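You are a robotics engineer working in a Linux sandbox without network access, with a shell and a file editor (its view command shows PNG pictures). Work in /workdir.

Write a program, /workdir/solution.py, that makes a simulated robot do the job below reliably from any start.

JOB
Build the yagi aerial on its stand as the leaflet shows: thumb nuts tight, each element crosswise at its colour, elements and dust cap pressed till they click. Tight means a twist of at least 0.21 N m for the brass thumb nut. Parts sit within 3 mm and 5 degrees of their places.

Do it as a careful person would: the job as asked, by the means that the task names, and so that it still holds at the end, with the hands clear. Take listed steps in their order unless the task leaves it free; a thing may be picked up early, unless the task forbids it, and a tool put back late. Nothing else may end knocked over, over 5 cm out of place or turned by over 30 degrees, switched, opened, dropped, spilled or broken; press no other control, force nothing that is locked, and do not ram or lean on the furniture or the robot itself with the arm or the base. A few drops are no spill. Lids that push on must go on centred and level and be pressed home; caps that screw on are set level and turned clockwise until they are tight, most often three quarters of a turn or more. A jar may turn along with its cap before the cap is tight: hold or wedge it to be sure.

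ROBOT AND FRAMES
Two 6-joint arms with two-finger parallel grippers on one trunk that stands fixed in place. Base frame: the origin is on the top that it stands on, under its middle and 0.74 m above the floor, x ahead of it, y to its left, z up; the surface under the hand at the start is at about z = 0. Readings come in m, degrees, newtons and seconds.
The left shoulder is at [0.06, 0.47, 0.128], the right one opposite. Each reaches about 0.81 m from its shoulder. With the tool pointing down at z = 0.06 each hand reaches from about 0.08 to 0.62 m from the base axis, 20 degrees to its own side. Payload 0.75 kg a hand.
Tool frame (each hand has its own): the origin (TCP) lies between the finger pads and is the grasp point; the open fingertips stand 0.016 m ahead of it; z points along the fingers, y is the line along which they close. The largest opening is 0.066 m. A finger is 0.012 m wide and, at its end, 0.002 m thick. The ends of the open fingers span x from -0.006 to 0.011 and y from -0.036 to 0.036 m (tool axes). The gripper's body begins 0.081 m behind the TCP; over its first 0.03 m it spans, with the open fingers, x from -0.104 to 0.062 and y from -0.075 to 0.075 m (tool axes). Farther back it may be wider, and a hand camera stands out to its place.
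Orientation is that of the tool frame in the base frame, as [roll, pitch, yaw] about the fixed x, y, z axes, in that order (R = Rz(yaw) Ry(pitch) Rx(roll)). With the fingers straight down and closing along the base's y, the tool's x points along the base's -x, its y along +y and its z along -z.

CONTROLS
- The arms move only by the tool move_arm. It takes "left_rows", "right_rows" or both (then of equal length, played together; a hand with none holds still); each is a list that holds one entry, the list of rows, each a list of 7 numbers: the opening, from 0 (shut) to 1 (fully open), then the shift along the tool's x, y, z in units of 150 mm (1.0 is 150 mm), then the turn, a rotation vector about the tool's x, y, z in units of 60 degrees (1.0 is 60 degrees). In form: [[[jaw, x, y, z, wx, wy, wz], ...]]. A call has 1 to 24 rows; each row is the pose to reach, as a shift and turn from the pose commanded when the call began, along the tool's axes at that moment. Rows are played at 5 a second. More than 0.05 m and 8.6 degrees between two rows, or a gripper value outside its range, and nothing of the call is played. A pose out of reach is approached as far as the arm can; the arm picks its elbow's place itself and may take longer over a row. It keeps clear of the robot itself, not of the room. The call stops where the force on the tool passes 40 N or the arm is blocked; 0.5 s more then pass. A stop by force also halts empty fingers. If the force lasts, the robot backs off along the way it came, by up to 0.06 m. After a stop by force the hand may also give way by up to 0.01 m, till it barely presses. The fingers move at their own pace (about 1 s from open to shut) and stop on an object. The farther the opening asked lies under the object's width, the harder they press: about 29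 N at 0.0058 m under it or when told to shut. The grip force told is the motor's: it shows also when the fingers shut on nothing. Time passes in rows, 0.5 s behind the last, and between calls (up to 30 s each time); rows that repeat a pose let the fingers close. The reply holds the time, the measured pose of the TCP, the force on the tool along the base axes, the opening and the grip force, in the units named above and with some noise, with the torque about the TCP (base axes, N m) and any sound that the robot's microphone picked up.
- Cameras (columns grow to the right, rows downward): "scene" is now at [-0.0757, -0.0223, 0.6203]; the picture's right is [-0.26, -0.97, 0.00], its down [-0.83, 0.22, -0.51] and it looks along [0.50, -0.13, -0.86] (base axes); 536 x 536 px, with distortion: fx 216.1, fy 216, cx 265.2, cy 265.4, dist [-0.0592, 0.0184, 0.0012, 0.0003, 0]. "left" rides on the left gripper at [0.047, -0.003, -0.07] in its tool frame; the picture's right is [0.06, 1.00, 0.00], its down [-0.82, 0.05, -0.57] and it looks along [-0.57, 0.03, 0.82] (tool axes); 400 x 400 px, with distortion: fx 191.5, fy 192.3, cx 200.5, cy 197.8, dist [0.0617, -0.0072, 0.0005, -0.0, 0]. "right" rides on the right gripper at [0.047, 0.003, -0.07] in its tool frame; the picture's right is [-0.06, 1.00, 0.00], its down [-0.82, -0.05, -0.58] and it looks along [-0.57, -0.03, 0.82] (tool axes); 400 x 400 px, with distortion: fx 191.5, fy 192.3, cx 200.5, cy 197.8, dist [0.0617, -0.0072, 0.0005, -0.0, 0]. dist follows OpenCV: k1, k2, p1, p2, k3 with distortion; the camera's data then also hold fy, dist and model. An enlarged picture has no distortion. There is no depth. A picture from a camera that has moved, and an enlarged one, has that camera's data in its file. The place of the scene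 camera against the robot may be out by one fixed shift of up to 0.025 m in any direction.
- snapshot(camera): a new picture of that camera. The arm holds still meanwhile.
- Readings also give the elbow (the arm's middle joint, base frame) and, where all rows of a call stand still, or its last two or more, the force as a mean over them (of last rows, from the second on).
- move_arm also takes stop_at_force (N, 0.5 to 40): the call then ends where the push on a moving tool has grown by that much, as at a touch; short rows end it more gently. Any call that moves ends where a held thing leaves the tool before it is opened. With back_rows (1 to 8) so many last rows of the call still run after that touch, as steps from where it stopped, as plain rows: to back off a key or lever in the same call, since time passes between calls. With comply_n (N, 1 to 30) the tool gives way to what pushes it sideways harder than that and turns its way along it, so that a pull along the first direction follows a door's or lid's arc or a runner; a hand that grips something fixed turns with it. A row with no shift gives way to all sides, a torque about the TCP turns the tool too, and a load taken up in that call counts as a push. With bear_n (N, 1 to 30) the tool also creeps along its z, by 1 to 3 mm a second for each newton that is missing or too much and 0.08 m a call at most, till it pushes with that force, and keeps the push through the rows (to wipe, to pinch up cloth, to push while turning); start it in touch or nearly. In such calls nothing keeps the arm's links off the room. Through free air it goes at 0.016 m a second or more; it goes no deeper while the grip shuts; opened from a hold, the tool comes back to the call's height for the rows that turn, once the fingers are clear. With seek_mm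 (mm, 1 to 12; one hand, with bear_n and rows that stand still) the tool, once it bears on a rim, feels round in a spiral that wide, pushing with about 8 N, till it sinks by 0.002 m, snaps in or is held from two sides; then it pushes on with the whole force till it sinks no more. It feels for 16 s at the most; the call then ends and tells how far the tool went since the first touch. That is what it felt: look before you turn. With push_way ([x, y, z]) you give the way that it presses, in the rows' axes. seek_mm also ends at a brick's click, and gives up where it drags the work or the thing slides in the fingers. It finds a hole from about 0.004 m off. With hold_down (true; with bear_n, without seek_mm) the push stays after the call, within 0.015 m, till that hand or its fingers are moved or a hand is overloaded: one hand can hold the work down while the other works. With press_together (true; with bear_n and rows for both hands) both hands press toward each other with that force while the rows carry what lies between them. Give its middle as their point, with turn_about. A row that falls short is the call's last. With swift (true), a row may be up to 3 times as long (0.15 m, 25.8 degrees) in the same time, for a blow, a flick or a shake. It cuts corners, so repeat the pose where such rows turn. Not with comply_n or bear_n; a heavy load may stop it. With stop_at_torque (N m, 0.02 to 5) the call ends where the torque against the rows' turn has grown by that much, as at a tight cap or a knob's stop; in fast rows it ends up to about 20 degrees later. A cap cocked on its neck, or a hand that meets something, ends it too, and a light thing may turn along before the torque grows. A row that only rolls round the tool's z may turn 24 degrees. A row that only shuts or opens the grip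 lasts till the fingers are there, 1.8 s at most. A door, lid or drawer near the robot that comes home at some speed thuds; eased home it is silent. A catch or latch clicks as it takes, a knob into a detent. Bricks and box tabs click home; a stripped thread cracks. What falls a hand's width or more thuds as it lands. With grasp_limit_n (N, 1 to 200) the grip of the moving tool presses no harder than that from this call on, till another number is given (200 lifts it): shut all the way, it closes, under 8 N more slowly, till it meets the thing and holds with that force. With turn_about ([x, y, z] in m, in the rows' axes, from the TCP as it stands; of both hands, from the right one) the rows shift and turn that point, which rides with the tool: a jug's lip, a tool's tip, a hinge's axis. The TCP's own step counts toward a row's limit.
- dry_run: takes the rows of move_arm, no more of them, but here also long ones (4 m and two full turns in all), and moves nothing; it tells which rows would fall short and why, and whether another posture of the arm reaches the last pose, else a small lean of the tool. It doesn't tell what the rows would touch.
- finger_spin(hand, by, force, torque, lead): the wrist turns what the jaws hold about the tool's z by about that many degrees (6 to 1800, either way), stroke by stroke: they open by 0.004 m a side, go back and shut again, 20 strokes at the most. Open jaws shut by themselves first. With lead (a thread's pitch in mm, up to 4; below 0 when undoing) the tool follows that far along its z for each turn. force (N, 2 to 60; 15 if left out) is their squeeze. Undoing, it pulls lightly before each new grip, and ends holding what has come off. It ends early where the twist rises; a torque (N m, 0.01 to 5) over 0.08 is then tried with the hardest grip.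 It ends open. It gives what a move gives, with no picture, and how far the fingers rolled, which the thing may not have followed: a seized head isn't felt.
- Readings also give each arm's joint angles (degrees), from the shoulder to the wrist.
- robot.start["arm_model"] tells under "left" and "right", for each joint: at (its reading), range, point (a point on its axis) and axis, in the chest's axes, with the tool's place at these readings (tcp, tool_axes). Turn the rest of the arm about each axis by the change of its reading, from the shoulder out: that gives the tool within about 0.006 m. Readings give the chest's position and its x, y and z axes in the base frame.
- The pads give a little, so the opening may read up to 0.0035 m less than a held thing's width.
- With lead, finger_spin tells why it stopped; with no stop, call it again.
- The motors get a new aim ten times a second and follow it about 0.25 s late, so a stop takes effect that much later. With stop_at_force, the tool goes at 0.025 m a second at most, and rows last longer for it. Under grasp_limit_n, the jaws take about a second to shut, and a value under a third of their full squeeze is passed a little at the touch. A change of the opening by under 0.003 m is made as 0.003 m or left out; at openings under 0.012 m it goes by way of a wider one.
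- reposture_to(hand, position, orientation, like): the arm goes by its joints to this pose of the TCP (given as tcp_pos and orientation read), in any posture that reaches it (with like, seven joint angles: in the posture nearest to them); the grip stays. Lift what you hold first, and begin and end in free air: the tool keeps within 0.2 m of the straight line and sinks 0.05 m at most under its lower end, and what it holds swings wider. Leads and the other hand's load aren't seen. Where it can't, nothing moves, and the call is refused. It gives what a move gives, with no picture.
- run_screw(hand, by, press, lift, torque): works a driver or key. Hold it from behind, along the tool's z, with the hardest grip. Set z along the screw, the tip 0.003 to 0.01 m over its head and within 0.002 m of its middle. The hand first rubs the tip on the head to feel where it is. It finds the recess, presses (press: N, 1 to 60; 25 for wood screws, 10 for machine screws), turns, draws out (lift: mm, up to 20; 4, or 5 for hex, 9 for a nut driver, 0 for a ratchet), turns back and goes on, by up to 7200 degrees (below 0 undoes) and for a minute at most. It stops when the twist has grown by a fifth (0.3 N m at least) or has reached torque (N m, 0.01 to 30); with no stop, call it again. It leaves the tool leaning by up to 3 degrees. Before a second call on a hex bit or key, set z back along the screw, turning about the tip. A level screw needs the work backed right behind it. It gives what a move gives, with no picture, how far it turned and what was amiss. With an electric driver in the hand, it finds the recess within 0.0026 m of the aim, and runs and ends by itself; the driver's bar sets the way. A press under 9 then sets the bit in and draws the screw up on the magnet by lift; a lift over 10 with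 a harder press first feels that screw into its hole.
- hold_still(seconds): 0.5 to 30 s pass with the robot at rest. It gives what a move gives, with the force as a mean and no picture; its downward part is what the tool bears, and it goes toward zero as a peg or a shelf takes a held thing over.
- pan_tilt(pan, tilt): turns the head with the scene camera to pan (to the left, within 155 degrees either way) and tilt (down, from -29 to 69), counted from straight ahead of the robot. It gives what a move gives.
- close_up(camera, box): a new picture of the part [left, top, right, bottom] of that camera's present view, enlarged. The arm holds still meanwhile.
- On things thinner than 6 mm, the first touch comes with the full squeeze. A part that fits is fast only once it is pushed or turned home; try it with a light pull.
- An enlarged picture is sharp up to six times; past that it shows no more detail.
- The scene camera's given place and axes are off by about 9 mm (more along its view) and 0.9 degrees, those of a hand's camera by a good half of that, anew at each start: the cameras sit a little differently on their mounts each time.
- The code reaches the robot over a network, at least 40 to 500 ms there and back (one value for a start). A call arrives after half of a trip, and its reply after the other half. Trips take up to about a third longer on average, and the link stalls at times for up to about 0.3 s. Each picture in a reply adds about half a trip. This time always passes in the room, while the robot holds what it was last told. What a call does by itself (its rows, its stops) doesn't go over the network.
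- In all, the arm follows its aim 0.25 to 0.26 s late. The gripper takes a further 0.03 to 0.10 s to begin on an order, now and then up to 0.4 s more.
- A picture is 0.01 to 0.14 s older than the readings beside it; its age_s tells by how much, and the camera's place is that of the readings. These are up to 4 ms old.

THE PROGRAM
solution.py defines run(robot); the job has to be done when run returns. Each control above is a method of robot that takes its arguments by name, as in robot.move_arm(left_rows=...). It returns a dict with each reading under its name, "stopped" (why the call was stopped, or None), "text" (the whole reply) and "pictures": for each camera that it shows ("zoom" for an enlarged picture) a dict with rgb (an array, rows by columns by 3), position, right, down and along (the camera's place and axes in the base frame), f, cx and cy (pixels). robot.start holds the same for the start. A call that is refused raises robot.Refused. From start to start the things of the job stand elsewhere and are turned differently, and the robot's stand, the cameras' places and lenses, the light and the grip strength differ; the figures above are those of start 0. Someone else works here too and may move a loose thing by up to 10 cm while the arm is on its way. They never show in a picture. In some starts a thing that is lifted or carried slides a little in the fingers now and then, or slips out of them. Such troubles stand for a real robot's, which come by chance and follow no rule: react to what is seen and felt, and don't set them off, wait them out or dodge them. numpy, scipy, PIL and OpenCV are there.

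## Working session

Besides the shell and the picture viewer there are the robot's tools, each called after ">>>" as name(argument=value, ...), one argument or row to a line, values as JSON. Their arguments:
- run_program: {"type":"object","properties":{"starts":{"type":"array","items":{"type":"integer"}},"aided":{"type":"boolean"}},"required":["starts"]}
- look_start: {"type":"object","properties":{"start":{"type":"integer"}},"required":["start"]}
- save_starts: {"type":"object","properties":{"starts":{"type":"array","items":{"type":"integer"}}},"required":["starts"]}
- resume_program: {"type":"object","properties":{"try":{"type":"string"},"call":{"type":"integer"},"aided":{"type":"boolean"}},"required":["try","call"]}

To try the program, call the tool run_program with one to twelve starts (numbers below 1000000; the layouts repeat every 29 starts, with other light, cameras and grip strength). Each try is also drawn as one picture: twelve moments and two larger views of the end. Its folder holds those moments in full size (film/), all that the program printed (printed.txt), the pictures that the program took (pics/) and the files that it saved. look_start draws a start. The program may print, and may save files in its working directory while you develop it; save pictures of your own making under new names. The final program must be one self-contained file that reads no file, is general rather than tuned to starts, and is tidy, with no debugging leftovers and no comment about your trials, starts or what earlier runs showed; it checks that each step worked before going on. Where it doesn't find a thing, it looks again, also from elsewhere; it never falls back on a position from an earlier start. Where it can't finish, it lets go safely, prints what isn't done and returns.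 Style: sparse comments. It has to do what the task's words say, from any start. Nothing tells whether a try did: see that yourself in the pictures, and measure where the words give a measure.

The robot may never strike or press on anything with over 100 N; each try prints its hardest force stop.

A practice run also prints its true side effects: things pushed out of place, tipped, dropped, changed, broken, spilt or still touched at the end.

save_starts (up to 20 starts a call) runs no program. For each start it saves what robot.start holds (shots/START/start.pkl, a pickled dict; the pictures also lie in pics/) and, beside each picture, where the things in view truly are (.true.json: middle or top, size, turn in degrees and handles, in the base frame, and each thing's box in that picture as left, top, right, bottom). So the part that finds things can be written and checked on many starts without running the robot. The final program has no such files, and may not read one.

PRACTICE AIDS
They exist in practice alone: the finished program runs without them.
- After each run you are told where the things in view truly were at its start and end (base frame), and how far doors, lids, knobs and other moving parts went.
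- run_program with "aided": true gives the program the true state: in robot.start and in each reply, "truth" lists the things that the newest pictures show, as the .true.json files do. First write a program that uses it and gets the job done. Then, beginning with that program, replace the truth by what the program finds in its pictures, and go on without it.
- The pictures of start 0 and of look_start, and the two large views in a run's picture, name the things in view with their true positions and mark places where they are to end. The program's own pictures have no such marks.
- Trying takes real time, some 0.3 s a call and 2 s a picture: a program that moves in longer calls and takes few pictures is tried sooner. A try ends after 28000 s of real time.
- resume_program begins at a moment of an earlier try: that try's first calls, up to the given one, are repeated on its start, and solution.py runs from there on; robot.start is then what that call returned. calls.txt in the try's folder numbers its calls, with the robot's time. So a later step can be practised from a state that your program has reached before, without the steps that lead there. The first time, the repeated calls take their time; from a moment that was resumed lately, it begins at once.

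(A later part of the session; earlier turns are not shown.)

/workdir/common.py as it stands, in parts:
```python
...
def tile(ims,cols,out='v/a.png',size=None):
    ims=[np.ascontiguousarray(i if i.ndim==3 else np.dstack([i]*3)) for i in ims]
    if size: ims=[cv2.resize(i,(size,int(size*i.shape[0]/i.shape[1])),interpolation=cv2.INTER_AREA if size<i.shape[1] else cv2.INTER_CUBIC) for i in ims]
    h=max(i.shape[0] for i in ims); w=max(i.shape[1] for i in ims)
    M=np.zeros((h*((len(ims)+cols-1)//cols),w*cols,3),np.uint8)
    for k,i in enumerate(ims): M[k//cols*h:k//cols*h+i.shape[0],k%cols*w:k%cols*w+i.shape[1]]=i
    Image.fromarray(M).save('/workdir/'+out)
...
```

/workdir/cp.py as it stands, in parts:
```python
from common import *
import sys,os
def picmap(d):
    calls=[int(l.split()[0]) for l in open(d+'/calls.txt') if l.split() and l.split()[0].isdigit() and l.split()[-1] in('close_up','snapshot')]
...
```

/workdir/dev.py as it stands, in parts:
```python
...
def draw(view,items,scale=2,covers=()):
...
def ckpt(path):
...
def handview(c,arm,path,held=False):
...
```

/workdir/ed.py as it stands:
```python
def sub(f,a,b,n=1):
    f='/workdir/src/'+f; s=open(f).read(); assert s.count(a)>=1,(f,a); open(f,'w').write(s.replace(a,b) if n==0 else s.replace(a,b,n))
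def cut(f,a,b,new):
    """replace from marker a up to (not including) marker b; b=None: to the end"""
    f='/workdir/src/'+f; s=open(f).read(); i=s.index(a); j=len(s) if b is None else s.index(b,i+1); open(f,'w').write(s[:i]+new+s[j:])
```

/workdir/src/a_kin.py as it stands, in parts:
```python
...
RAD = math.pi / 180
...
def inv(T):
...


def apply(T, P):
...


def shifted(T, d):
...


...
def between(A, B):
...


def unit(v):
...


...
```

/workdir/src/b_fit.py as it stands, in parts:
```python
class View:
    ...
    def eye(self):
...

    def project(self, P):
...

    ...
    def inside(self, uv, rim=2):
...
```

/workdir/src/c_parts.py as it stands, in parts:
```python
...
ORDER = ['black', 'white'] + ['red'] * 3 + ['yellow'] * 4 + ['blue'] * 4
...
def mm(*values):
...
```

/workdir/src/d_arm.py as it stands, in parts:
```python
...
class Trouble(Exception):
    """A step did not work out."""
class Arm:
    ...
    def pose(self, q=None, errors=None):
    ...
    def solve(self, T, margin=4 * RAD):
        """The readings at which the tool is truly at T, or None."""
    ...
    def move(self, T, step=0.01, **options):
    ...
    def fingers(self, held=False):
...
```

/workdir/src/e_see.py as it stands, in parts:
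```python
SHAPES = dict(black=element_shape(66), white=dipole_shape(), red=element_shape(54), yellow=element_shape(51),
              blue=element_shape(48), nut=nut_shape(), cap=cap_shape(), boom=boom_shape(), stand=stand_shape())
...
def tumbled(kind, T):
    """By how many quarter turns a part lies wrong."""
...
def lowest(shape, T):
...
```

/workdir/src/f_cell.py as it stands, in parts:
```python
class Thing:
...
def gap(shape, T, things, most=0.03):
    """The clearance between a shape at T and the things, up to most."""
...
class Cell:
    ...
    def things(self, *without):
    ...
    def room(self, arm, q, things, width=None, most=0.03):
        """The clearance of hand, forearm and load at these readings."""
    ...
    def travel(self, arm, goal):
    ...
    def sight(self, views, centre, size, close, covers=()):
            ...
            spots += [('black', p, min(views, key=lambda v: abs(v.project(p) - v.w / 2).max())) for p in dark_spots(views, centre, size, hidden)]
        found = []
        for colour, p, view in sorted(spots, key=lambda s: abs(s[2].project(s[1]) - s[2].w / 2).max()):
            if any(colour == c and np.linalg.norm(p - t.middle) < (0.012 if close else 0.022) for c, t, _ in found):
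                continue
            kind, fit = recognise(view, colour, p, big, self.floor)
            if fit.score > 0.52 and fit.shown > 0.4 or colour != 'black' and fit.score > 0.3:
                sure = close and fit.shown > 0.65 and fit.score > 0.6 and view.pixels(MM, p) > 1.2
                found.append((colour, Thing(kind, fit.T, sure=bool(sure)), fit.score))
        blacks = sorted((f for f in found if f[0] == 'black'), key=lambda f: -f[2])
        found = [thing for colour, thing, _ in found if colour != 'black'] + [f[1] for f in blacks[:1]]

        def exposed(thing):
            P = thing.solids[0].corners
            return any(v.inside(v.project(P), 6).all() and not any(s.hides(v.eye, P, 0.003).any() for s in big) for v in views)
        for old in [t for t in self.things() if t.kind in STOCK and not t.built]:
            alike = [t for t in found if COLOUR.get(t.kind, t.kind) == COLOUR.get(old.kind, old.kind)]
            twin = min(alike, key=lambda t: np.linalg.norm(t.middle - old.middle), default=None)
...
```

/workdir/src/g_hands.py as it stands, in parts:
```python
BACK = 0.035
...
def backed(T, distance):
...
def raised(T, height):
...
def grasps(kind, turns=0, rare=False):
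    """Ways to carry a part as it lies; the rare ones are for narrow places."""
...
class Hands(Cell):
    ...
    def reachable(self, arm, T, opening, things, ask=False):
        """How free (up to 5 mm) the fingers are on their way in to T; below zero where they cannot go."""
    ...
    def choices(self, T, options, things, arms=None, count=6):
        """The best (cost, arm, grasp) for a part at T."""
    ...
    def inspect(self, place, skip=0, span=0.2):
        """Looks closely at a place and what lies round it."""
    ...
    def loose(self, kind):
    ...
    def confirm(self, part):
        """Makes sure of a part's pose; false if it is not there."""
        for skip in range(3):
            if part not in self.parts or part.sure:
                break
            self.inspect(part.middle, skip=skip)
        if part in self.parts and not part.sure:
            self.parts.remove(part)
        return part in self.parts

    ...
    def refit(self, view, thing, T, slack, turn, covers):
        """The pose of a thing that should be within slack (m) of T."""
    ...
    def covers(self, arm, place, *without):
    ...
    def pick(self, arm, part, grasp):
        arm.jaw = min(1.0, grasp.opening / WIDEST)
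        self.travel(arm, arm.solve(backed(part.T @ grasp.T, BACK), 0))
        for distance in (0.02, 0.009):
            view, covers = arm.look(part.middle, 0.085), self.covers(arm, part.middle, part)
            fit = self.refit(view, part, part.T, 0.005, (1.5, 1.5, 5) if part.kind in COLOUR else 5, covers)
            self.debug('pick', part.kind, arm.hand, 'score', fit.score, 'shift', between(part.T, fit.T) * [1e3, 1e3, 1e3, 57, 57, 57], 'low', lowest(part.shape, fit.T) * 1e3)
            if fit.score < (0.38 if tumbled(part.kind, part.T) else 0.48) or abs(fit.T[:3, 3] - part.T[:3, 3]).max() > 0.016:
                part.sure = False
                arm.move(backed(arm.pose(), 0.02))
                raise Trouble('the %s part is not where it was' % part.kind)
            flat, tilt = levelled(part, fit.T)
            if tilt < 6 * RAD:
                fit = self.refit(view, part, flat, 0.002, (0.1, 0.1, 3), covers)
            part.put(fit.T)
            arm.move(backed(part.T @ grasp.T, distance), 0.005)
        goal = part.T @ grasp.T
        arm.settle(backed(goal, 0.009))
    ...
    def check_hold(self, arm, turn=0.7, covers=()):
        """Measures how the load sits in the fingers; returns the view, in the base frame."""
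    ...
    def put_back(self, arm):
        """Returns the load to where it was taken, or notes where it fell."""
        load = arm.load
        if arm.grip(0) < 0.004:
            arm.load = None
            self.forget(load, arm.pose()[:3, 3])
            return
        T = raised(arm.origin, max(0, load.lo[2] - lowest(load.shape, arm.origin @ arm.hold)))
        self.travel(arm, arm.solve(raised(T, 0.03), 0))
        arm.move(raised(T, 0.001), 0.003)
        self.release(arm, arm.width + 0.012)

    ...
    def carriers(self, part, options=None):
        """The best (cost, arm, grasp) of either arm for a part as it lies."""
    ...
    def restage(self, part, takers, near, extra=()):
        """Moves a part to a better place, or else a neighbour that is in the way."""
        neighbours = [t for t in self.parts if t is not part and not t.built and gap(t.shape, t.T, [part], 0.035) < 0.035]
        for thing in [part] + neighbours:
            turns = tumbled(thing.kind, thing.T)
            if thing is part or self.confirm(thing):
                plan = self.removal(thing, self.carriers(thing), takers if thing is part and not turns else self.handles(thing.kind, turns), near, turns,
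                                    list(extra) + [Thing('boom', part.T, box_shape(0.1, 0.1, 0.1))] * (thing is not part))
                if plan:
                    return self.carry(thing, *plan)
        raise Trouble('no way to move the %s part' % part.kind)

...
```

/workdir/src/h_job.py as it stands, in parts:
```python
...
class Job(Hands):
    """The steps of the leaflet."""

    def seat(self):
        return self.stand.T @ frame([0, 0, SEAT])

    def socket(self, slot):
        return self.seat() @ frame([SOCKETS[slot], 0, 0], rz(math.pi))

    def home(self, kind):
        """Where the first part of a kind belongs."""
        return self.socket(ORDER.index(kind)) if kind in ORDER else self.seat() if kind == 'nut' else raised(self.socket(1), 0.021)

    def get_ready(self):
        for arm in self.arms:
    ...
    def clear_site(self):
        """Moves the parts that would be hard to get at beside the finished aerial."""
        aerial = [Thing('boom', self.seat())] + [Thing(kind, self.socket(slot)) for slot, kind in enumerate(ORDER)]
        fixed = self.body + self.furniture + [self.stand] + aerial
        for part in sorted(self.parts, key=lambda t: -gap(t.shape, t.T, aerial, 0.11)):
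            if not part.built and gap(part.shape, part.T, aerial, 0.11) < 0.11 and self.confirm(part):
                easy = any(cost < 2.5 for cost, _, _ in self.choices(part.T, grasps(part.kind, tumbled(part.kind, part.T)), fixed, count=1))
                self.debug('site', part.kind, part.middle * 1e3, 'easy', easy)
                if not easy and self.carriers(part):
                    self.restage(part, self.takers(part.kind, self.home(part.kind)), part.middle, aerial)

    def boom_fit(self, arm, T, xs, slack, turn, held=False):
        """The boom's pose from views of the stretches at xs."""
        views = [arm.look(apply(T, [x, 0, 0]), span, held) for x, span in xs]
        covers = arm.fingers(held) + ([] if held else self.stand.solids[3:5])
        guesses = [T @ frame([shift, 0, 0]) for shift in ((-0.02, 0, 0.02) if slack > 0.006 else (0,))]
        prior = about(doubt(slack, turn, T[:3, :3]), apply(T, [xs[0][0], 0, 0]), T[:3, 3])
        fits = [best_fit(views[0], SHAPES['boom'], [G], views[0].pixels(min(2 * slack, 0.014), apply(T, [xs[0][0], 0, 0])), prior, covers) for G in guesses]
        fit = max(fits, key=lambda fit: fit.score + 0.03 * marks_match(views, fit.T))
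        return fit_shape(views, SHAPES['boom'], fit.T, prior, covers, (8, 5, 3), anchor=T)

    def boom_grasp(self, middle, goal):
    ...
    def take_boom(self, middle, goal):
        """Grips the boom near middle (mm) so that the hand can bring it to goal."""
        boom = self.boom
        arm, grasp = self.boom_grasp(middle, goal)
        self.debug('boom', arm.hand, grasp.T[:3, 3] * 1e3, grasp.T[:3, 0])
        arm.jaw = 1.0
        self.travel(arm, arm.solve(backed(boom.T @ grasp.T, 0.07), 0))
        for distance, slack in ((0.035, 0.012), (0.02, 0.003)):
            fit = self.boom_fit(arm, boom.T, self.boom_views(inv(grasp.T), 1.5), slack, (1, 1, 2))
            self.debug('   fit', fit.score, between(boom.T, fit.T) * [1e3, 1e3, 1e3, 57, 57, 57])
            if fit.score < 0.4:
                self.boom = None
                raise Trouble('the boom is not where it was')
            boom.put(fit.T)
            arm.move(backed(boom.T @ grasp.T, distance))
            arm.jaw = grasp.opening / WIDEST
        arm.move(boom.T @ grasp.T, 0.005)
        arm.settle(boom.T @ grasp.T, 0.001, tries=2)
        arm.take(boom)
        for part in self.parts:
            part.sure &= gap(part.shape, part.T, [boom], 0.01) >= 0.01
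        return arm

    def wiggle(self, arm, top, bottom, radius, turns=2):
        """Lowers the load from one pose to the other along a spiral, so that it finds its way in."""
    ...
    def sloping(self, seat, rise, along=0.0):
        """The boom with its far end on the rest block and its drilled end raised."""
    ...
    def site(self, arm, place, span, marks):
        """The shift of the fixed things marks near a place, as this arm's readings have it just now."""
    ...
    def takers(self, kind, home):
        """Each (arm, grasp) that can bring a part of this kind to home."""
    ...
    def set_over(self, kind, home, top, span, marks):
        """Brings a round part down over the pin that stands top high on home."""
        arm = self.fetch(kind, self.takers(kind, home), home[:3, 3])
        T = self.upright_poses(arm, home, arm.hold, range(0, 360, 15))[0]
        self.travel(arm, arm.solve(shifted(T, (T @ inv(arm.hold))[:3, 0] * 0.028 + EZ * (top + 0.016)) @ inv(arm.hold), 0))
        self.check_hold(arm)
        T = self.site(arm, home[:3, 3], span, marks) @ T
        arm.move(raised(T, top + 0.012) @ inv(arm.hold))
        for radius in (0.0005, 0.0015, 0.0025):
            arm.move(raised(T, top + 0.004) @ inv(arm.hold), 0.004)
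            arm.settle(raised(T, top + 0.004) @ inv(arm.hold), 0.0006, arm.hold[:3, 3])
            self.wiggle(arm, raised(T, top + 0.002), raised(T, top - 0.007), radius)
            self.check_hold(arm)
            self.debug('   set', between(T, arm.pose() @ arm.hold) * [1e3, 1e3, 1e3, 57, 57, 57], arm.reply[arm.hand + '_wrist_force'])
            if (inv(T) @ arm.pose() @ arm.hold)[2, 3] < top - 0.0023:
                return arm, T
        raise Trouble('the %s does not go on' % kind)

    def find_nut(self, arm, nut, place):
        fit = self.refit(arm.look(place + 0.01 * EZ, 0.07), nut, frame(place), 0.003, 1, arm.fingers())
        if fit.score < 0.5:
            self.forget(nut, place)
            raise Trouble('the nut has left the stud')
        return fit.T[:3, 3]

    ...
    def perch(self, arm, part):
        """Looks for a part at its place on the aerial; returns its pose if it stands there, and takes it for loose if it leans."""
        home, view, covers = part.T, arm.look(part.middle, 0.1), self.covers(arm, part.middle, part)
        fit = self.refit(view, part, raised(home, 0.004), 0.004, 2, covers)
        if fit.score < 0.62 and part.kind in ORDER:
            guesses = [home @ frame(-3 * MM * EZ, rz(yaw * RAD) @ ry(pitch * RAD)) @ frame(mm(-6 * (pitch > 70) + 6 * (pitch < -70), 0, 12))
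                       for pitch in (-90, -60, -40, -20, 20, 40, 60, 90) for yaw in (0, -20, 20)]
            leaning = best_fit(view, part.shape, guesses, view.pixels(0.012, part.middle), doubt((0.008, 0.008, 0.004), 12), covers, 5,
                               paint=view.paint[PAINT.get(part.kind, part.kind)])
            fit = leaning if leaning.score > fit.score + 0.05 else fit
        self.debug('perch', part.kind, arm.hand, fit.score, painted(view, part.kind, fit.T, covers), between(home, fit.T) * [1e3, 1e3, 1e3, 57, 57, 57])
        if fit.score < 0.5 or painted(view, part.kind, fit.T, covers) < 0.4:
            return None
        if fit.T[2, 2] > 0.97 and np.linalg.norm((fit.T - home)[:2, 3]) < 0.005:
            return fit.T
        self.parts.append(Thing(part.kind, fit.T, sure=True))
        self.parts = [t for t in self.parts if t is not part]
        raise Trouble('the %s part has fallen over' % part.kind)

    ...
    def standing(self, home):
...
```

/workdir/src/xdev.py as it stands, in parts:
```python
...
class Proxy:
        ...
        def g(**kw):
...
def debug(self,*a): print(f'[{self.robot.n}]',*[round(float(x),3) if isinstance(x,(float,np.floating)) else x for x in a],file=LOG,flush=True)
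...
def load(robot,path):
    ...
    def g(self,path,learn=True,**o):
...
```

View /workdir/v/b.png

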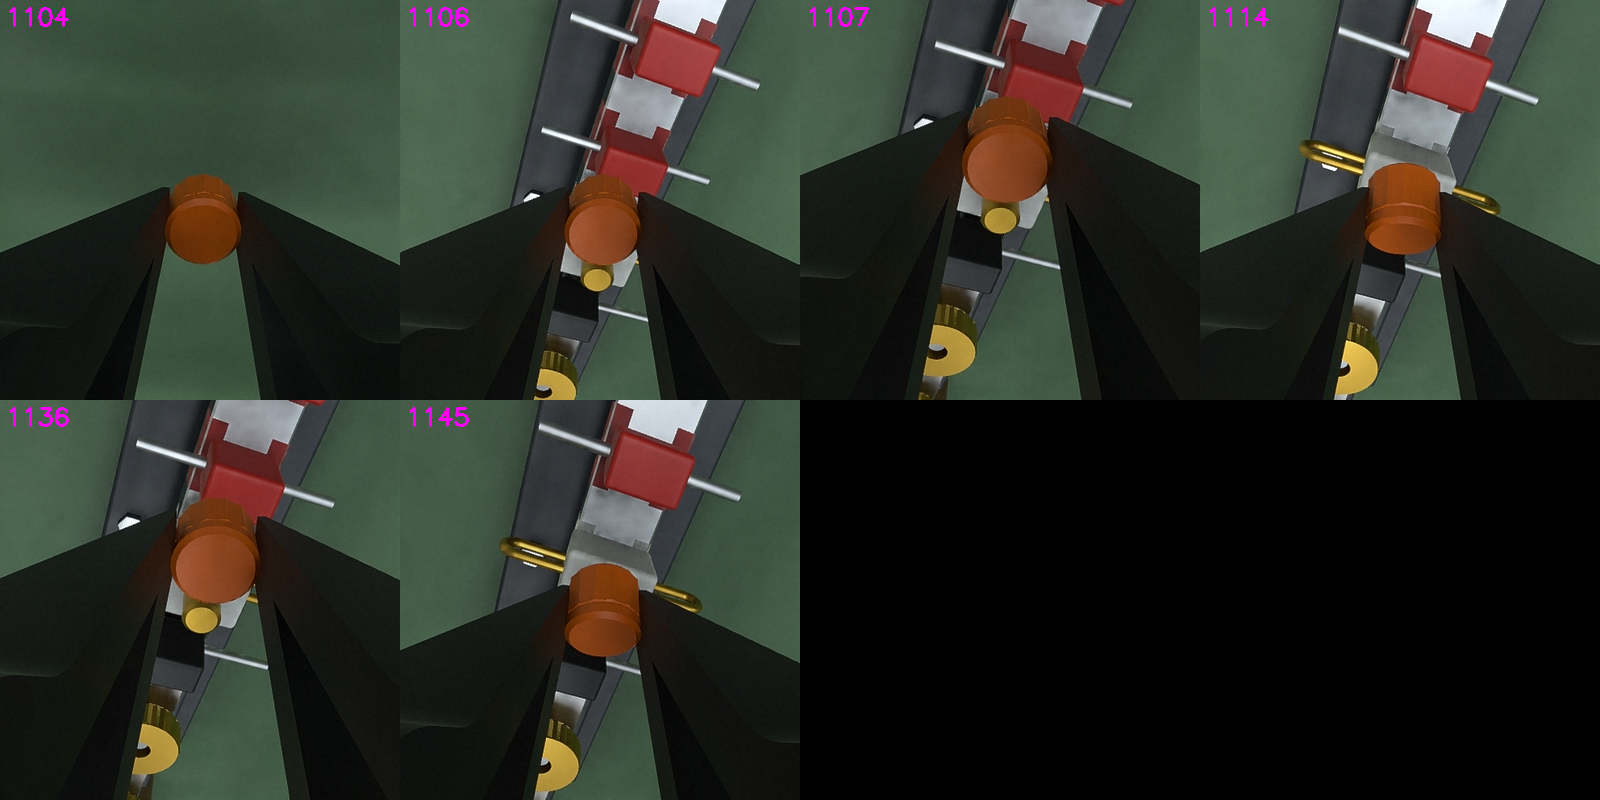

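View /workdir/v/a.png

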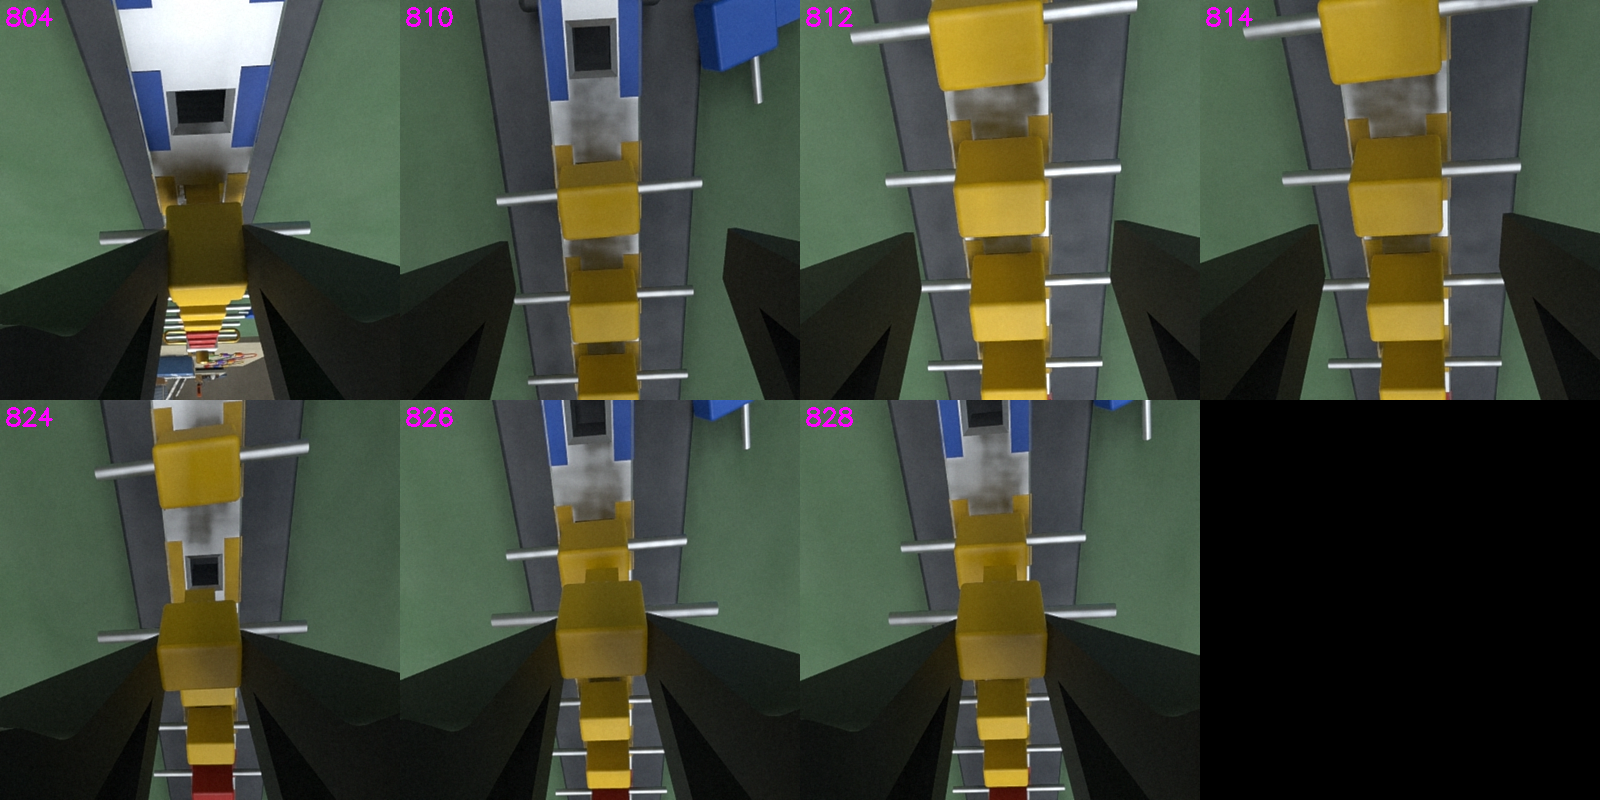

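```bash
cd /workdir; grep -h "perch" runs/045_start*/log.txt | awk '{print $3,$5,$6}' | sort | awk '{a[$1]=a[$1]" "substr($2,2,3)"/"substr($3,1,3)}END{for(k in a)print k,a[k]}'; for s in 045_start9 045_start12 045_start14 045_start15 045_start17 045_start18 040_start4 040_start5 040_start7 040_start8 040_start11 040_start13; do awk '/STEP 20/,0' runs/$s/log.txt | grep "  set \|  site" | cut -c1-100 | tr '\n' ' '; echo; done; cat > t.py <<'EOF'
from dev import *
from cp import picmap
d='runs/045_start2'; c=ckpt(d+'/ck_s19.pkl'); pm=picmap(d); ims=[]
arm=c.arms[0]; home=c.home('cap'); marks=[c.standing(c.socket(s)) for s in range(3)]
for n in (1107,1136,1166):
    view,q=handview(c,arm,pm[n]); arm.q=q; arm.width=0.0152; arm.look=lambda *a,**k:view
    cap=Thing('cap',np.eye(4)); arm.load=cap
    hv,_=handview(c,arm,pm[n-1],True)
    arm.hold=c.refit(hv,cap,inv([g for g in grasps('cap') if g.cost==0][0].T),0.002,(1.2,.7,1.2),arm.fingers(True)).T
    S=c.site(arm,home[:3,3],0.11,marks)
    cov=c.covers(arm,home[:3,3],marks[1])
    f=c.refit(view,marks[1],S@marks[1].T,0.002,1.5,cov)
    top=mm(0,0,30)
    print(n,'hold',arm.hold[:3,3]*1e3,'joint top',(apply(S@marks[1].T,top)-apply(marks[1].T,top))*1e3,'own',f.score,(apply(f.T,top)-apply(marks[1].T,top))*1e3,between(marks[1].T,f.T)[3:]*57)
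    ims.append(draw(view,[(m.shape,S@m.T) for m in marks]+[(cap.shape,arm.pose()@arm.hold)],2,arm.fingers()))
tile(ims[:2],2,size=800)
EOF
python3 t.py
```

```text
cap  .77/1.0
red  .65/1.0 .65/1.0 .65/1.0 .66/1.0 .66/1.0 .67/1.0 .67/1.0 .67/1.0 .67/1.0 .67/1.0 .68/1.0 .68/1.0 .68/1.0 .68/1.0 .69/1.0 .70/1.0 .71/1.0 .71/1.0 .72/1.0
yellow  .64/1.0 .64/1.0 .64/1.0 .66/1.0 .66/1.0 .66/1.0 .67/1.0 .67/1.0 .67/1.0 .67/1.0 .68/1.0 .69/1.0 .7/1.0 .70/1.0 .71/1.0 .71/1.0
white  .60/0.8 .62/0.7 .63/0.9 .64/0.8 .65/0.6 .66/0.5
black  .61/1.0 .62/1.0 .64/1.0
blue  .63/1.0 .64/1.0 .66/1.0 .66/1.0 .67/1.0 .68/1.0 .69/1.0 .69/1.0 .70/1.0 .70/1.0 .71/1.0
[1208]    site 0.611 [ 1.07  0.49  0.78 -0.15 -0.08  0.12] [1215]    set [-0.87  0.93  3.08  0.3   0.28  0.07] [2.0, -1.1, 5.7] 
[1026]    site 0.612 [-0.34 -0.72 -0.08 -0.09 -0.09  0.11] [1030]    set [0.   0.1  3.96 0.55 0.2  0.03] [0.0, -1.1, 5.7] 
[1008]    site 0.587 [ 1.18 -1.44  0.79 -0.12 -0.1  -0.12] [1017]    set [-0.07  1.38  1.1   0.78  0.63  0.04] [7.9, -18.9, 0.6] 
[1093]    site 0.631 [ 1.84 -0.46  1.09  0.03  0.06  0.18] [1100]    set [-0.43  1.18  2.46  0.62  0.18  0.01] [7.0, -15.1, 1.3] 
[1036]    site 0.618 [-0.61  0.07  0.33 -0.34 -0.09  0.19] [1045]    set [-0.02  0.69  3.39  0.41  0.18  0.02] [-0.1, -1.2, 5.5] 
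[1056]    site 0.581 [-0.15  0.02  1.48 -0.13  0.1   0.1 ] [1063]    set [-0.03  1.02  2.23  0.48  0.34  0.09] [6.8, -14.1, -1.0] 
[937]    site 0.626 [ 0.16  0.08  2.11 -0.09  0.02 -0.12] [944]    set [-0.27  0.49  2.71  0.14  0.05 -0.08] [1.9, 0.1, 4.5] 
[1024]    site 0.614 [ 0.25 -0.86  0.58 -0.16 -0.13 -0.02] [1031]    set [ 0.57  0.06  6.76  0.5  -0.05  0.03] [-3.1, 2.6, 11.1] 
[1060]    site 0.629 [ 0.62 -0.82  0.85 -0.19 -0.09 -0.06] [1065]    set [0.16 0.66 3.64 0.18 0.39 0.19] [-0.2, -0.4, 4.3] 
[988]    site 0.635 [-0.68  0.26  1.06 -0.08 -0.12  0.07] [993]    set [ 0.05  0.49  0.48  0.62  0.02 -0.04] [1.2, -3.4, 12.1] 
[1042]    site 0.604 [-0.13 -1.62  0.26 -0.05 -0.1   0.1 ] [1051]    set [-0.31  0.45  1.02  0.69  0.19  0.05] [8.2, -15.6, 0.6] 
[968]    site 0.646 [-0.26  0.46  1.37 -0.23 -0.1  -0.18] [972]    set [-0.59  1.08  3.13  0.27  0.24 -0.07] [1.7, -3.2, 5.5] 
[1087]    site 0.609 [ 0.6  -1.43  0.91 -0.02 -0.04 -0.04]
1107 hold [ 1.56  0.33 21.36] joint top [ 0.59 -1.43  0.91] own 0.8144224184268083 [ 0.65 -1.83  1.05] [ 0.67 -0.15  0.08]
[1087]    site 0.618 [ 0.65 -1.23  0.97  0.01 -0.05 -0.07]
1136 hold [ 1.18  0.43 21.35] joint top [ 0.64 -1.23  0.97] own 0.8040185986548711 [ 0.66 -1.4   0.91] [ 0.59 -0.11 -0.14]
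[1087]    site 0.612 [ 0.58 -1.49  1.05  0.01 -0.05 -0.04]
1166 hold [ 1.32  0.26 22.01] joint top [ 0.57 -1.49  1.05] own 0.8189911836985018 [ 0.61 -1.86  1.15] [ 0.71 -0.15 -0.01]
```

View /workdir/v/a.png

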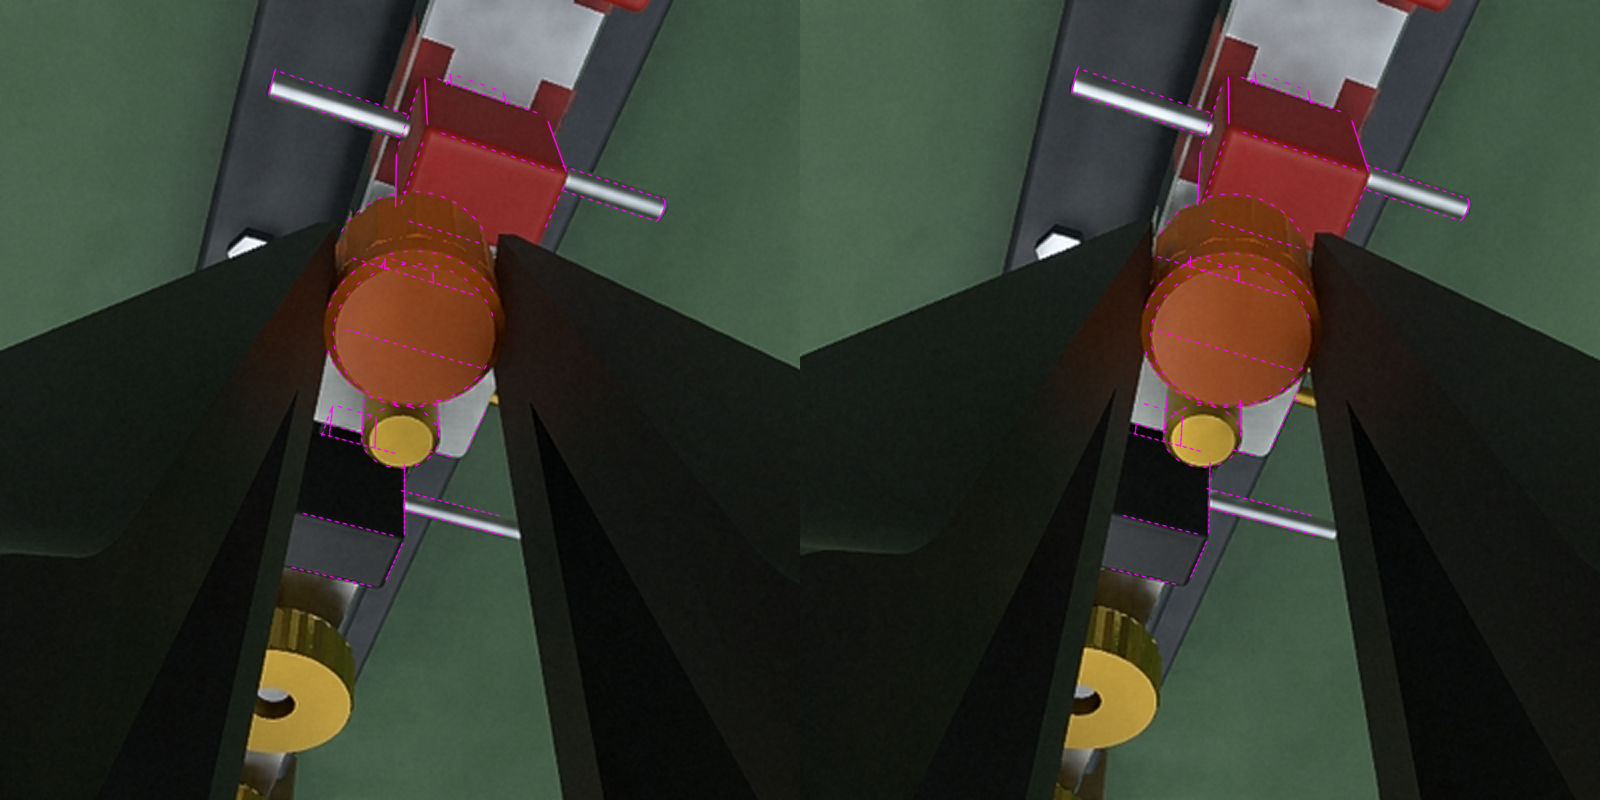

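```bash
cd /workdir; cat > t.py <<'EOF'
from ed import *
cut('h_job.py',"        T = self.site(arm, home[:3, 3], span, marks) @ T\n        arm.move(raised(T, top + 0.012)","    def find_nut(",'''        T = shifted(self.site(arm, home[:3, 3], span, marks) @ T, self.bias.setdefault(kind, np.zeros(3)))
        arm.move(raised(T, top + 0.012) @ inv(arm.hold))
        for radius in (0, 0.0015, 0.0025):
            for _ in range(5):
                arm.move(raised(T, top + 0.007) @ inv(arm.hold), 0.004)
                arm.move(raised(T, top + 0.002) @ inv(arm.hold), 0.002)
                self.debug('   hover', between(T, arm.pose() @ arm.hold)[:3] * 1e3)
                if np.linalg.norm((arm.pose() @ arm.hold - T)[:2, 3]) < 0.0005:
                    break
            self.wiggle(arm, raised(T, top + 0.002), raised(T, top - 0.006), radius)
            self.check_hold(arm)
            at = arm.pose() @ arm.hold
            self.debug('   set', between(T, at) * [1e3, 1e3, 1e3, 57, 57, 57], arm.reply[arm.hand + '_wrist_force'])
            if at[2, 2] < math.cos(10 * RAD):
                self.bias[kind] -= 0.0008 * unit(at[:3, 2] * [1, 1, 0])
                arm.move(raised(arm.pose(), 0.02))
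                break
            if at[2, 3] - T[2, 3] < top - 0.0023:
                return arm, T
        raise Trouble('the %s does not go on' % kind)

''')
sub('h_job.py','''    """The steps of the leaflet."""
''','''    """The steps of the leaflet."""

    def __init__(self, robot):
        super().__init__(robot)
        self.bias = {}
''')
sub('h_job.py',"if fit.score < 0.62 and part.kind in ORDER:","if part.kind in ORDER and (fit.score < 0.52 or np.linalg.norm((fit.T - home)[:2, 3]) > 0.005):")
sub('h_job.py',"            fit = leaning if leaning.score > fit.score + 0.05 else fit\n",
"""            if leaning.score > max(0.6, fit.score + 0.1) and gap(part.shape, leaning.T, [t for t in self.parts if t.built and t is not part]) > -0.003:
                fit = leaning
""")
sub('h_job.py',"""        if fit.T[2, 2] > 0.97 and np.linalg.norm((fit.T - home)[:2, 3]) < 0.005:
            return fit.T
""","""        if fit.T[2, 2] > 0.97:
            return fit.T if np.linalg.norm((fit.T - home)[:2, 3]) < 0.005 else None
""")
sub('g_hands.py',"""        T = raised(arm.origin, max(0, load.lo[2] - lowest(load.shape, arm.origin @ arm.hold)))
""","""        T = load.T @ inv(arm.hold)
        if load is self.boom or self.reachable(arm, T, arm.width + 0.012, self.things()) < 0.002:
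            T = raised(arm.origin, max(0, load.lo[2] - lowest(load.shape, arm.origin @ arm.hold)))
""")
EOF
python3 t.py; awk '/STEP 1 /,0' runs/045_start28/log.txt | cut -c1-170 | head -30;  awk '/STEP 1 /,/STEP 2/' runs/045_start16/log.txt | grep -v "   hold\|   at\|   width\|SAY"| cut -c1-170;  awk '/STEP 4 /,/STEP 5/' runs/045_start16/log.txt | cut -c1-170; awk '/STEP 7 /,0' runs/045_start16/log.txt | cut -c1-170 | head -8; python3 cp.py 045_start16 380-387; cp v/a.png v/b.png; python3 cp.py 045_start28 90-104
```

```text
[86] STEP 1 clear the stand
[91] site nut [417.48 269.98   5.88] easy True
[91] site red [162.   183.39   6.3 ] easy True
[91] site blue [197.95 -16.56   5.93] easy True
[95] site yellow [ 362.87 -310.05    6.72] easy True
[95] site yellow [361.36 156.58   6.35] easy True
[95] site blue [ 343.97 -235.98    9.82] easy True
[95] site blue [ 300.19 -103.68   12.63] easy False
[95] restage blue right width 0.018 open 0.032 cost 0.833 from [ 300.19 -103.68   12.63] to [ 124.75 -169.09    6.  ] 0 0
[97] pick blue right score 0.138 shift [-9.77 -5.06  2.08 -2.   -1.98  1.16] low 8.86
[98] TROUBLE the blue part is not where it was
[98] site nut [417.48 269.98   5.88] easy True
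[98] site red [162.   183.39   6.3 ] easy True
[98] site blue [197.95 -16.56   5.93] easy True
[98] site yellow [ 362.87 -310.05    6.72] easy True
[98] site yellow [361.36 156.58   6.35] easy True
[98] site blue [ 343.97 -235.98    9.82] easy True
[104] site red [331.     1.74  14.25] easy True
[104] site white [337.78 237.58  11.97] easy True
[104] CHECKPOINT s1 calls 104 clock 220.7 real 251 cpu 24
[104] STEP 2 put the boom on the studs
[104] boom right [224.8   0.    1. ] [1. 0. 0.]
[104] TROUBLE no free way for the right arm
[104] boom right [224.8   0.    1. ] [1. 0. 0.]
[104] TROUBLE no free way for the right arm
[104] boom right [224.8   0.    1. ] [1. 0. 0.]
[104] TROUBLE no free way for the right arm
[104] boom right [224.8   0.    1. ] [1. 0. 0.]
[104] TROUBLE no free way for the right arm
[104] boom right [224.8   0.    1. ] [1. 0. 0.]
[82] STEP 1 clear the stand
[87] site yellow [176.2  312.32   8.18] easy True
[89] site nut [400.86 419.23   9.71] easy True
[89] site yellow [ 385.85 -229.94    8.26] easy True
[89] site black [301.74 374.33   1.47] easy False
[89] site red [322.93 180.81  15.56] easy True
[89] site blue [338.63 289.74  10.84] easy True
[89] site red [ 308.26 -109.44   15.12] easy False
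[89] restage red right width 0.033 open 0.047 cost 0.3 from [ 308.26 -109.44   15.12] to [ 180.  -170.5    6. ] 0 0
[92] pick red right score 0.747 shift [ 0.6   0.45  2.12  4.3   0.85 -0.6 ] low 11.477
[94] pick red right score 0.763 shift [-0.32 -0.13 -0.29  0.29  0.23 -0.01] low 11.145
[110] CHECKPOINT s1 calls 110 clock 194.4 real 236 cpu 19
[110] STEP 2 put the boom on the studs
[206] STEP 4 clear the bench beside the boom
   SAY 207 left hand would fall short: row 1 (row 1: the arm would meet the robot's body; short by 0.144 m and 8.0 degrees; another posture of the arm reaches the last po
   SAY 208 left hand would fall short: row 1 (row 1: the arm would meet the robot's body; short by 0.091 m and 5.0 degrees; another posture of the arm reaches the last po
[208] site yellow [176.2  312.32   8.18] easy True
[208] site nut [400.86 419.23   9.71] easy True
[208] site yellow [ 385.85 -229.94    8.26] easy True
[208] site red [ 180. -160.    6.] easy True
[208] site black [301.74 374.33   1.47] easy False
[208] site red [322.93 180.81  15.56] easy True
[208] site blue [338.63 289.74  10.84] easy True
[208] CHECKPOINT s4 calls 208 clock 319.3 real 403 cpu 23
[208] STEP 5 tighten thumb nut 1
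[387] STEP 7 press in element 1 (black)
[387] fetch black [301.74 374.33   1.47] cost 99
[387] TROUBLE no way to move the black part
[387] fetch black [301.74 374.33   1.47] cost 99
[387] TROUBLE no way to move the black part
[387] fetch black [301.74 374.33   1.47] cost 99
[387] TROUBLE no way to move the black part
[387] fetch black [301.74 374.33   1.47] cost 99
[385]
[91, 95, 97, 100, 102, 104]
```

View /workdir/v/a.png

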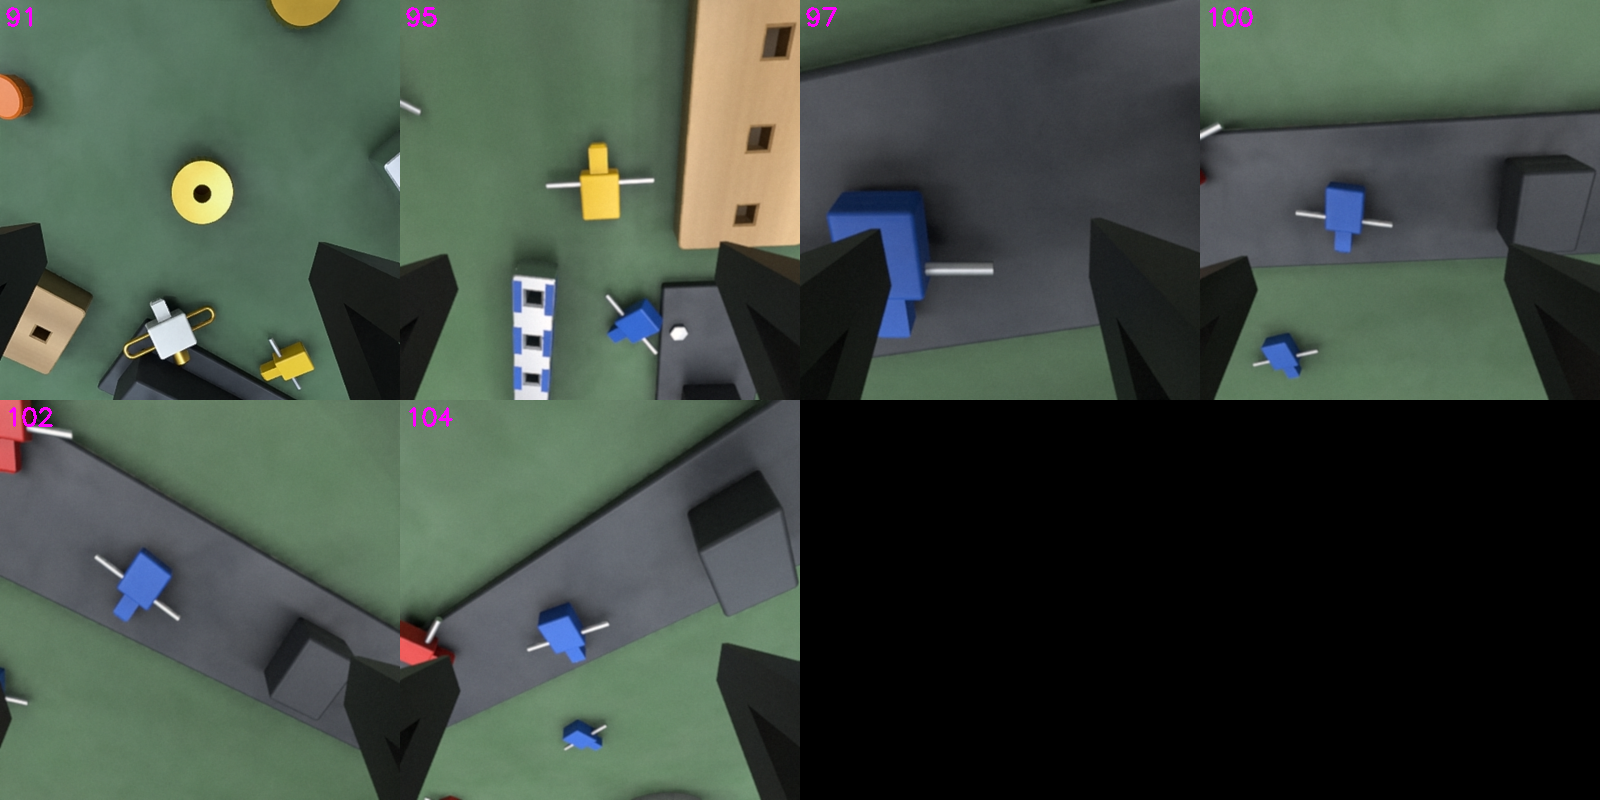

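```bash
cd /workdir; cat > t.py <<'EOF'
from dev import *
from cp import picmap
c=ckpt('runs/045_start28/ck_s1.pkl')
goal=c.sloping(c.seat(),0.0323,0.012); arm,g=c.boom_grasp(228,goal)
for d in (0,0.035,0.05,0.07): q=arm.solve(backed(c.boom.T@g.T,d),0); print(d,None if q is None else (q/RAD,c.room(arm,q,c.things(),0.066)))
print([(t.kind,(t.middle*1e3).round(),t.sure) for t in c.parts if t.kind=='blue'])
d='runs/045_start16'; c=ckpt(d+'/ck_s1.pkl'); pm=picmap(d); ims=[]
b=c.loose('black')[0]; print(b.T,b.sure,tumbled('black',b.T))
for n in pm:
    if not 66<n<92: continue
    for arm in c.arms:
        try: view,q=handview(c,arm,pm[n])
        except Exception: continue
        if view.inside(view.project(b.middle)) and np.linalg.norm(view.eye-b.middle)<0.35: ims.append(draw(view,[(b.shape,b.T)],2)); print(n,arm.hand); break
tile(ims[:3],3,size=600)
EOF
python3 t.py
```

```text
0 (array([ 48.52,  56.76,  37.7 ,   3.04,  86.43, -29.76]), np.float64(0.005433449705268455))
0.035 (array([ 48.52,  56.59,  31.35,   3.04,  92.96, -29.76]), np.float64(0.02132817051556706))
0.05 (array([ 48.52,  57.33,  27.02,   3.04,  96.54, -29.76]), 0.03)
0.07 None
[('blue', array([ 344., -236.,   10.]), True), ('blue', array([198., -16.,   7.]), True), ('blue', array([ 387., -435.,    6.]), False), ('blue', array([295., -74.,  14.]), True)]
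[[ 0.02 -0.71 -0.7   0.31]
 [ 0.02 -0.7   0.71  0.37]
 [-1.   -0.03  0.    0.  ]
 [ 0.    0.    0.    1.  ]] True 0
74 left
```

View /workdir/v/a.png

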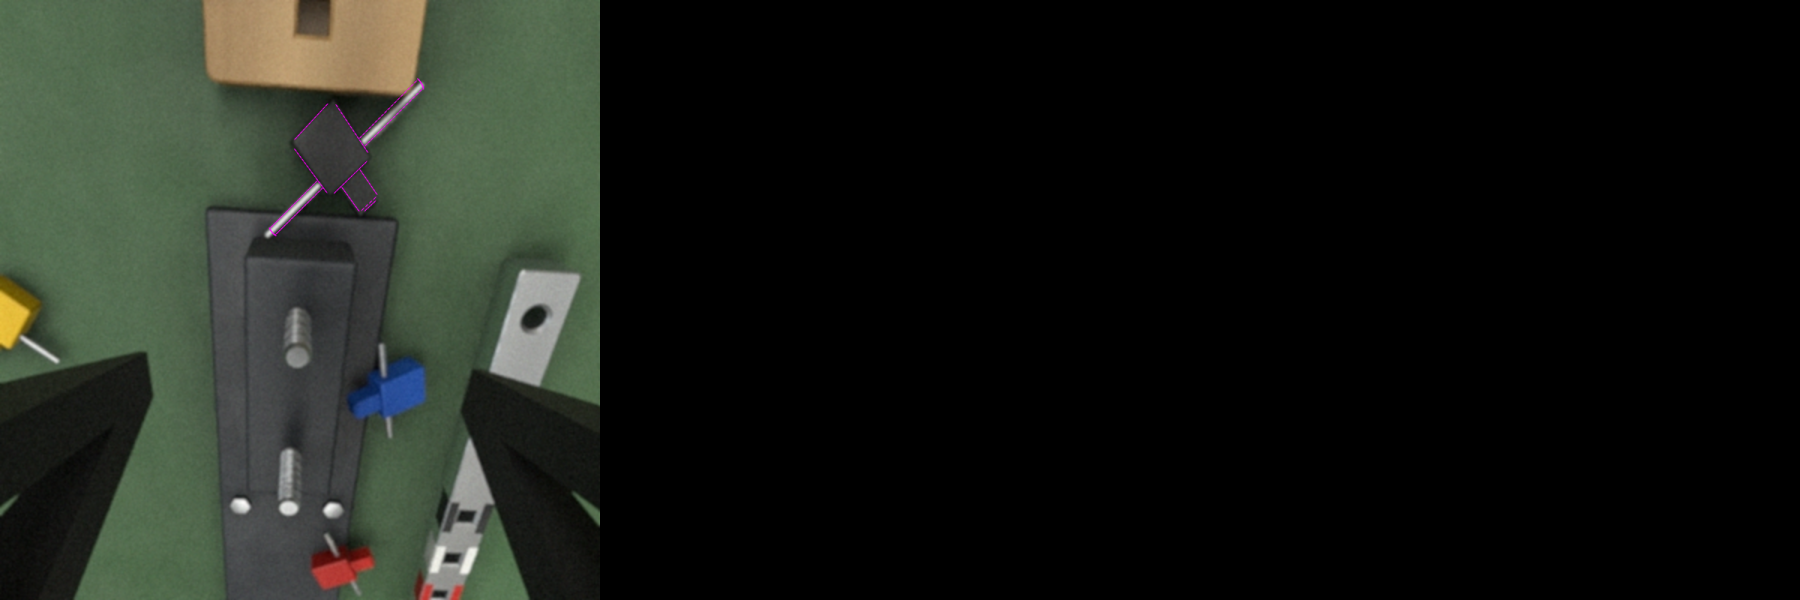

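```bash
cd /workdir; cat > t.py <<'EOF'
from ed import *
sub('f_cell.py',"""                found.append((colour, Thing(kind, fit.T, sure=bool(sure)), fit.score))
""","""                sunk, back = max(0, -lowest(SHAPES[kind], fit.T)), view.eye - fit.T[:3, 3]
                found.append((colour, Thing(kind, shifted(fit.T, back * sunk / back[2]), sure=bool(sure)), fit.score))
""")
sub('g_hands.py',"self.inspect(part.middle, skip=skip)","self.inspect(part.middle, skip + self.failures // 2)")
sub('g_hands.py',"        raise Trouble('no way to move the %s part' % part.kind)","        part.sure = False\n        raise Trouble('no way to move the %s part' % part.kind)")
cut('h_job.py',"        for part in sorted(self.parts, key=lambda t: -gap(","    def boom_fit(",'''        checked = []
        while len(checked) < 25 and self.failures < 4:
            apart = {t: gap(t.shape, t.T, aerial, 0.11) for t in self.parts if not t.built and t not in checked}
            part = max((t for t in apart if apart[t] < 0.11), key=apart.get, default=None)
            if part is None:
                return
            checked.append(part)
            if self.confirm(part):
                easy = any(cost < 2.5 for cost, _, _ in self.choices(part.T, grasps(part.kind, tumbled(part.kind, part.T)), fixed, count=1))
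                self.debug('site', part.kind, part.middle * 1e3, 'easy', easy)
                if not easy and self.carriers(part):
                    self.restage(part, self.takers(part.kind, self.home(part.kind)), part.middle, aerial)

''')
sub('h_job.py',"        self.travel(arm, arm.solve(backed(boom.T @ grasp.T, 0.07), 0))\n",
"        self.travel(arm, next((q for q in (arm.solve(backed(boom.T @ grasp.T, d)) for d in (0.07, 0.05, BACK)) if q is not None), None))\n")
EOF
python3 t.py; for s in 9 15; do grep -B7 "do not get round" runs/045_start$s/log.txt | grep -v SAY | cut -c1-170; done
```

```text
[739]    width 16.9 18.0
[741]    hold yellow 0.616 [ 0.68  0.13  0.22  0.61 -0.19 -0.29] loose 0.661 [0.69 0.   0.32]
[743]    hold yellow 0.665 [-0.03  0.05 -0.01 -1.2  -0.19  1.3 ] loose 0.669 [-0.12  0.16 -1.14]
[747] fetch yellow [380.  40.   6.] cost 0.806
[752] pick yellow right score 0.717 shift [ 0.69  0.26  0.37 -0.18  0.21  0.6 ] low 0.323
[754] pick yellow right score 0.698 shift [-0.07  0.19  0.16 -0.1   0.11  0.14] low 0.484
[763]    at [-0.07  2.38  2.02  0.05 -0.2   0.06] [-1.4, -1.4, -6.3]
[764] TROUBLE the fingers do not get round the yellow part
[828]    bear 9 [-4.6, 1.6, 14.3] [0.23, 0.38, -0.02] [ 0.04 -1.46 -0.57 -1.27 -1.39  1.71]
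[831] CHECKPOINT s14 calls 831 clock 1333.5 real 1586 cpu 55
[831] STEP 15 press in element 9 (yellow)
[833] fetch yellow [ 256.76 -705.31    8.25] cost 0.924
[836] pick yellow right score 0.726 shift [-0.05 -0.7   0.13 -1.34 -1.56 -0.56] low 1.686
[838] pick yellow right score 0.719 shift [ 0.19  0.17  0.16 -0.74 -1.52 -0.12] low 1.916
[842]    at [ 1.8  -3.2   2.72 -0.66 -0.33  0.05] [-0.4, 1.4, -7.8]
[843] TROUBLE the fingers do not get round the yellow part
--
[914]    bear 9 [5.4, 10.9, 16.0] [0.66, 0.32, -0.02] [-0.42 -1.48 -0.79 -0.81 -1.18  1.16]
[917] CHECKPOINT s16 calls 917 clock 1472.2 real 1740 cpu 59
[917] STEP 17 press in element 11 (blue)
[919] fetch blue [ 406.16 -560.8     6.18] cost 0.679
[922] pick blue right score 0.725 shift [ 0.55 -0.37  1.82 -2.03  0.03  0.15] low 1.826
[924] pick blue right score 0.724 shift [-0.19  0.03 -0.09 -1.94 -0.3  -0.1 ] low 1.699
[929]    at [ 1.93 -1.83  2.71 -0.41 -0.37  0.14] [-1.7, 1.3, -7.4]
[930] TROUBLE the fingers do not get round the blue part
```

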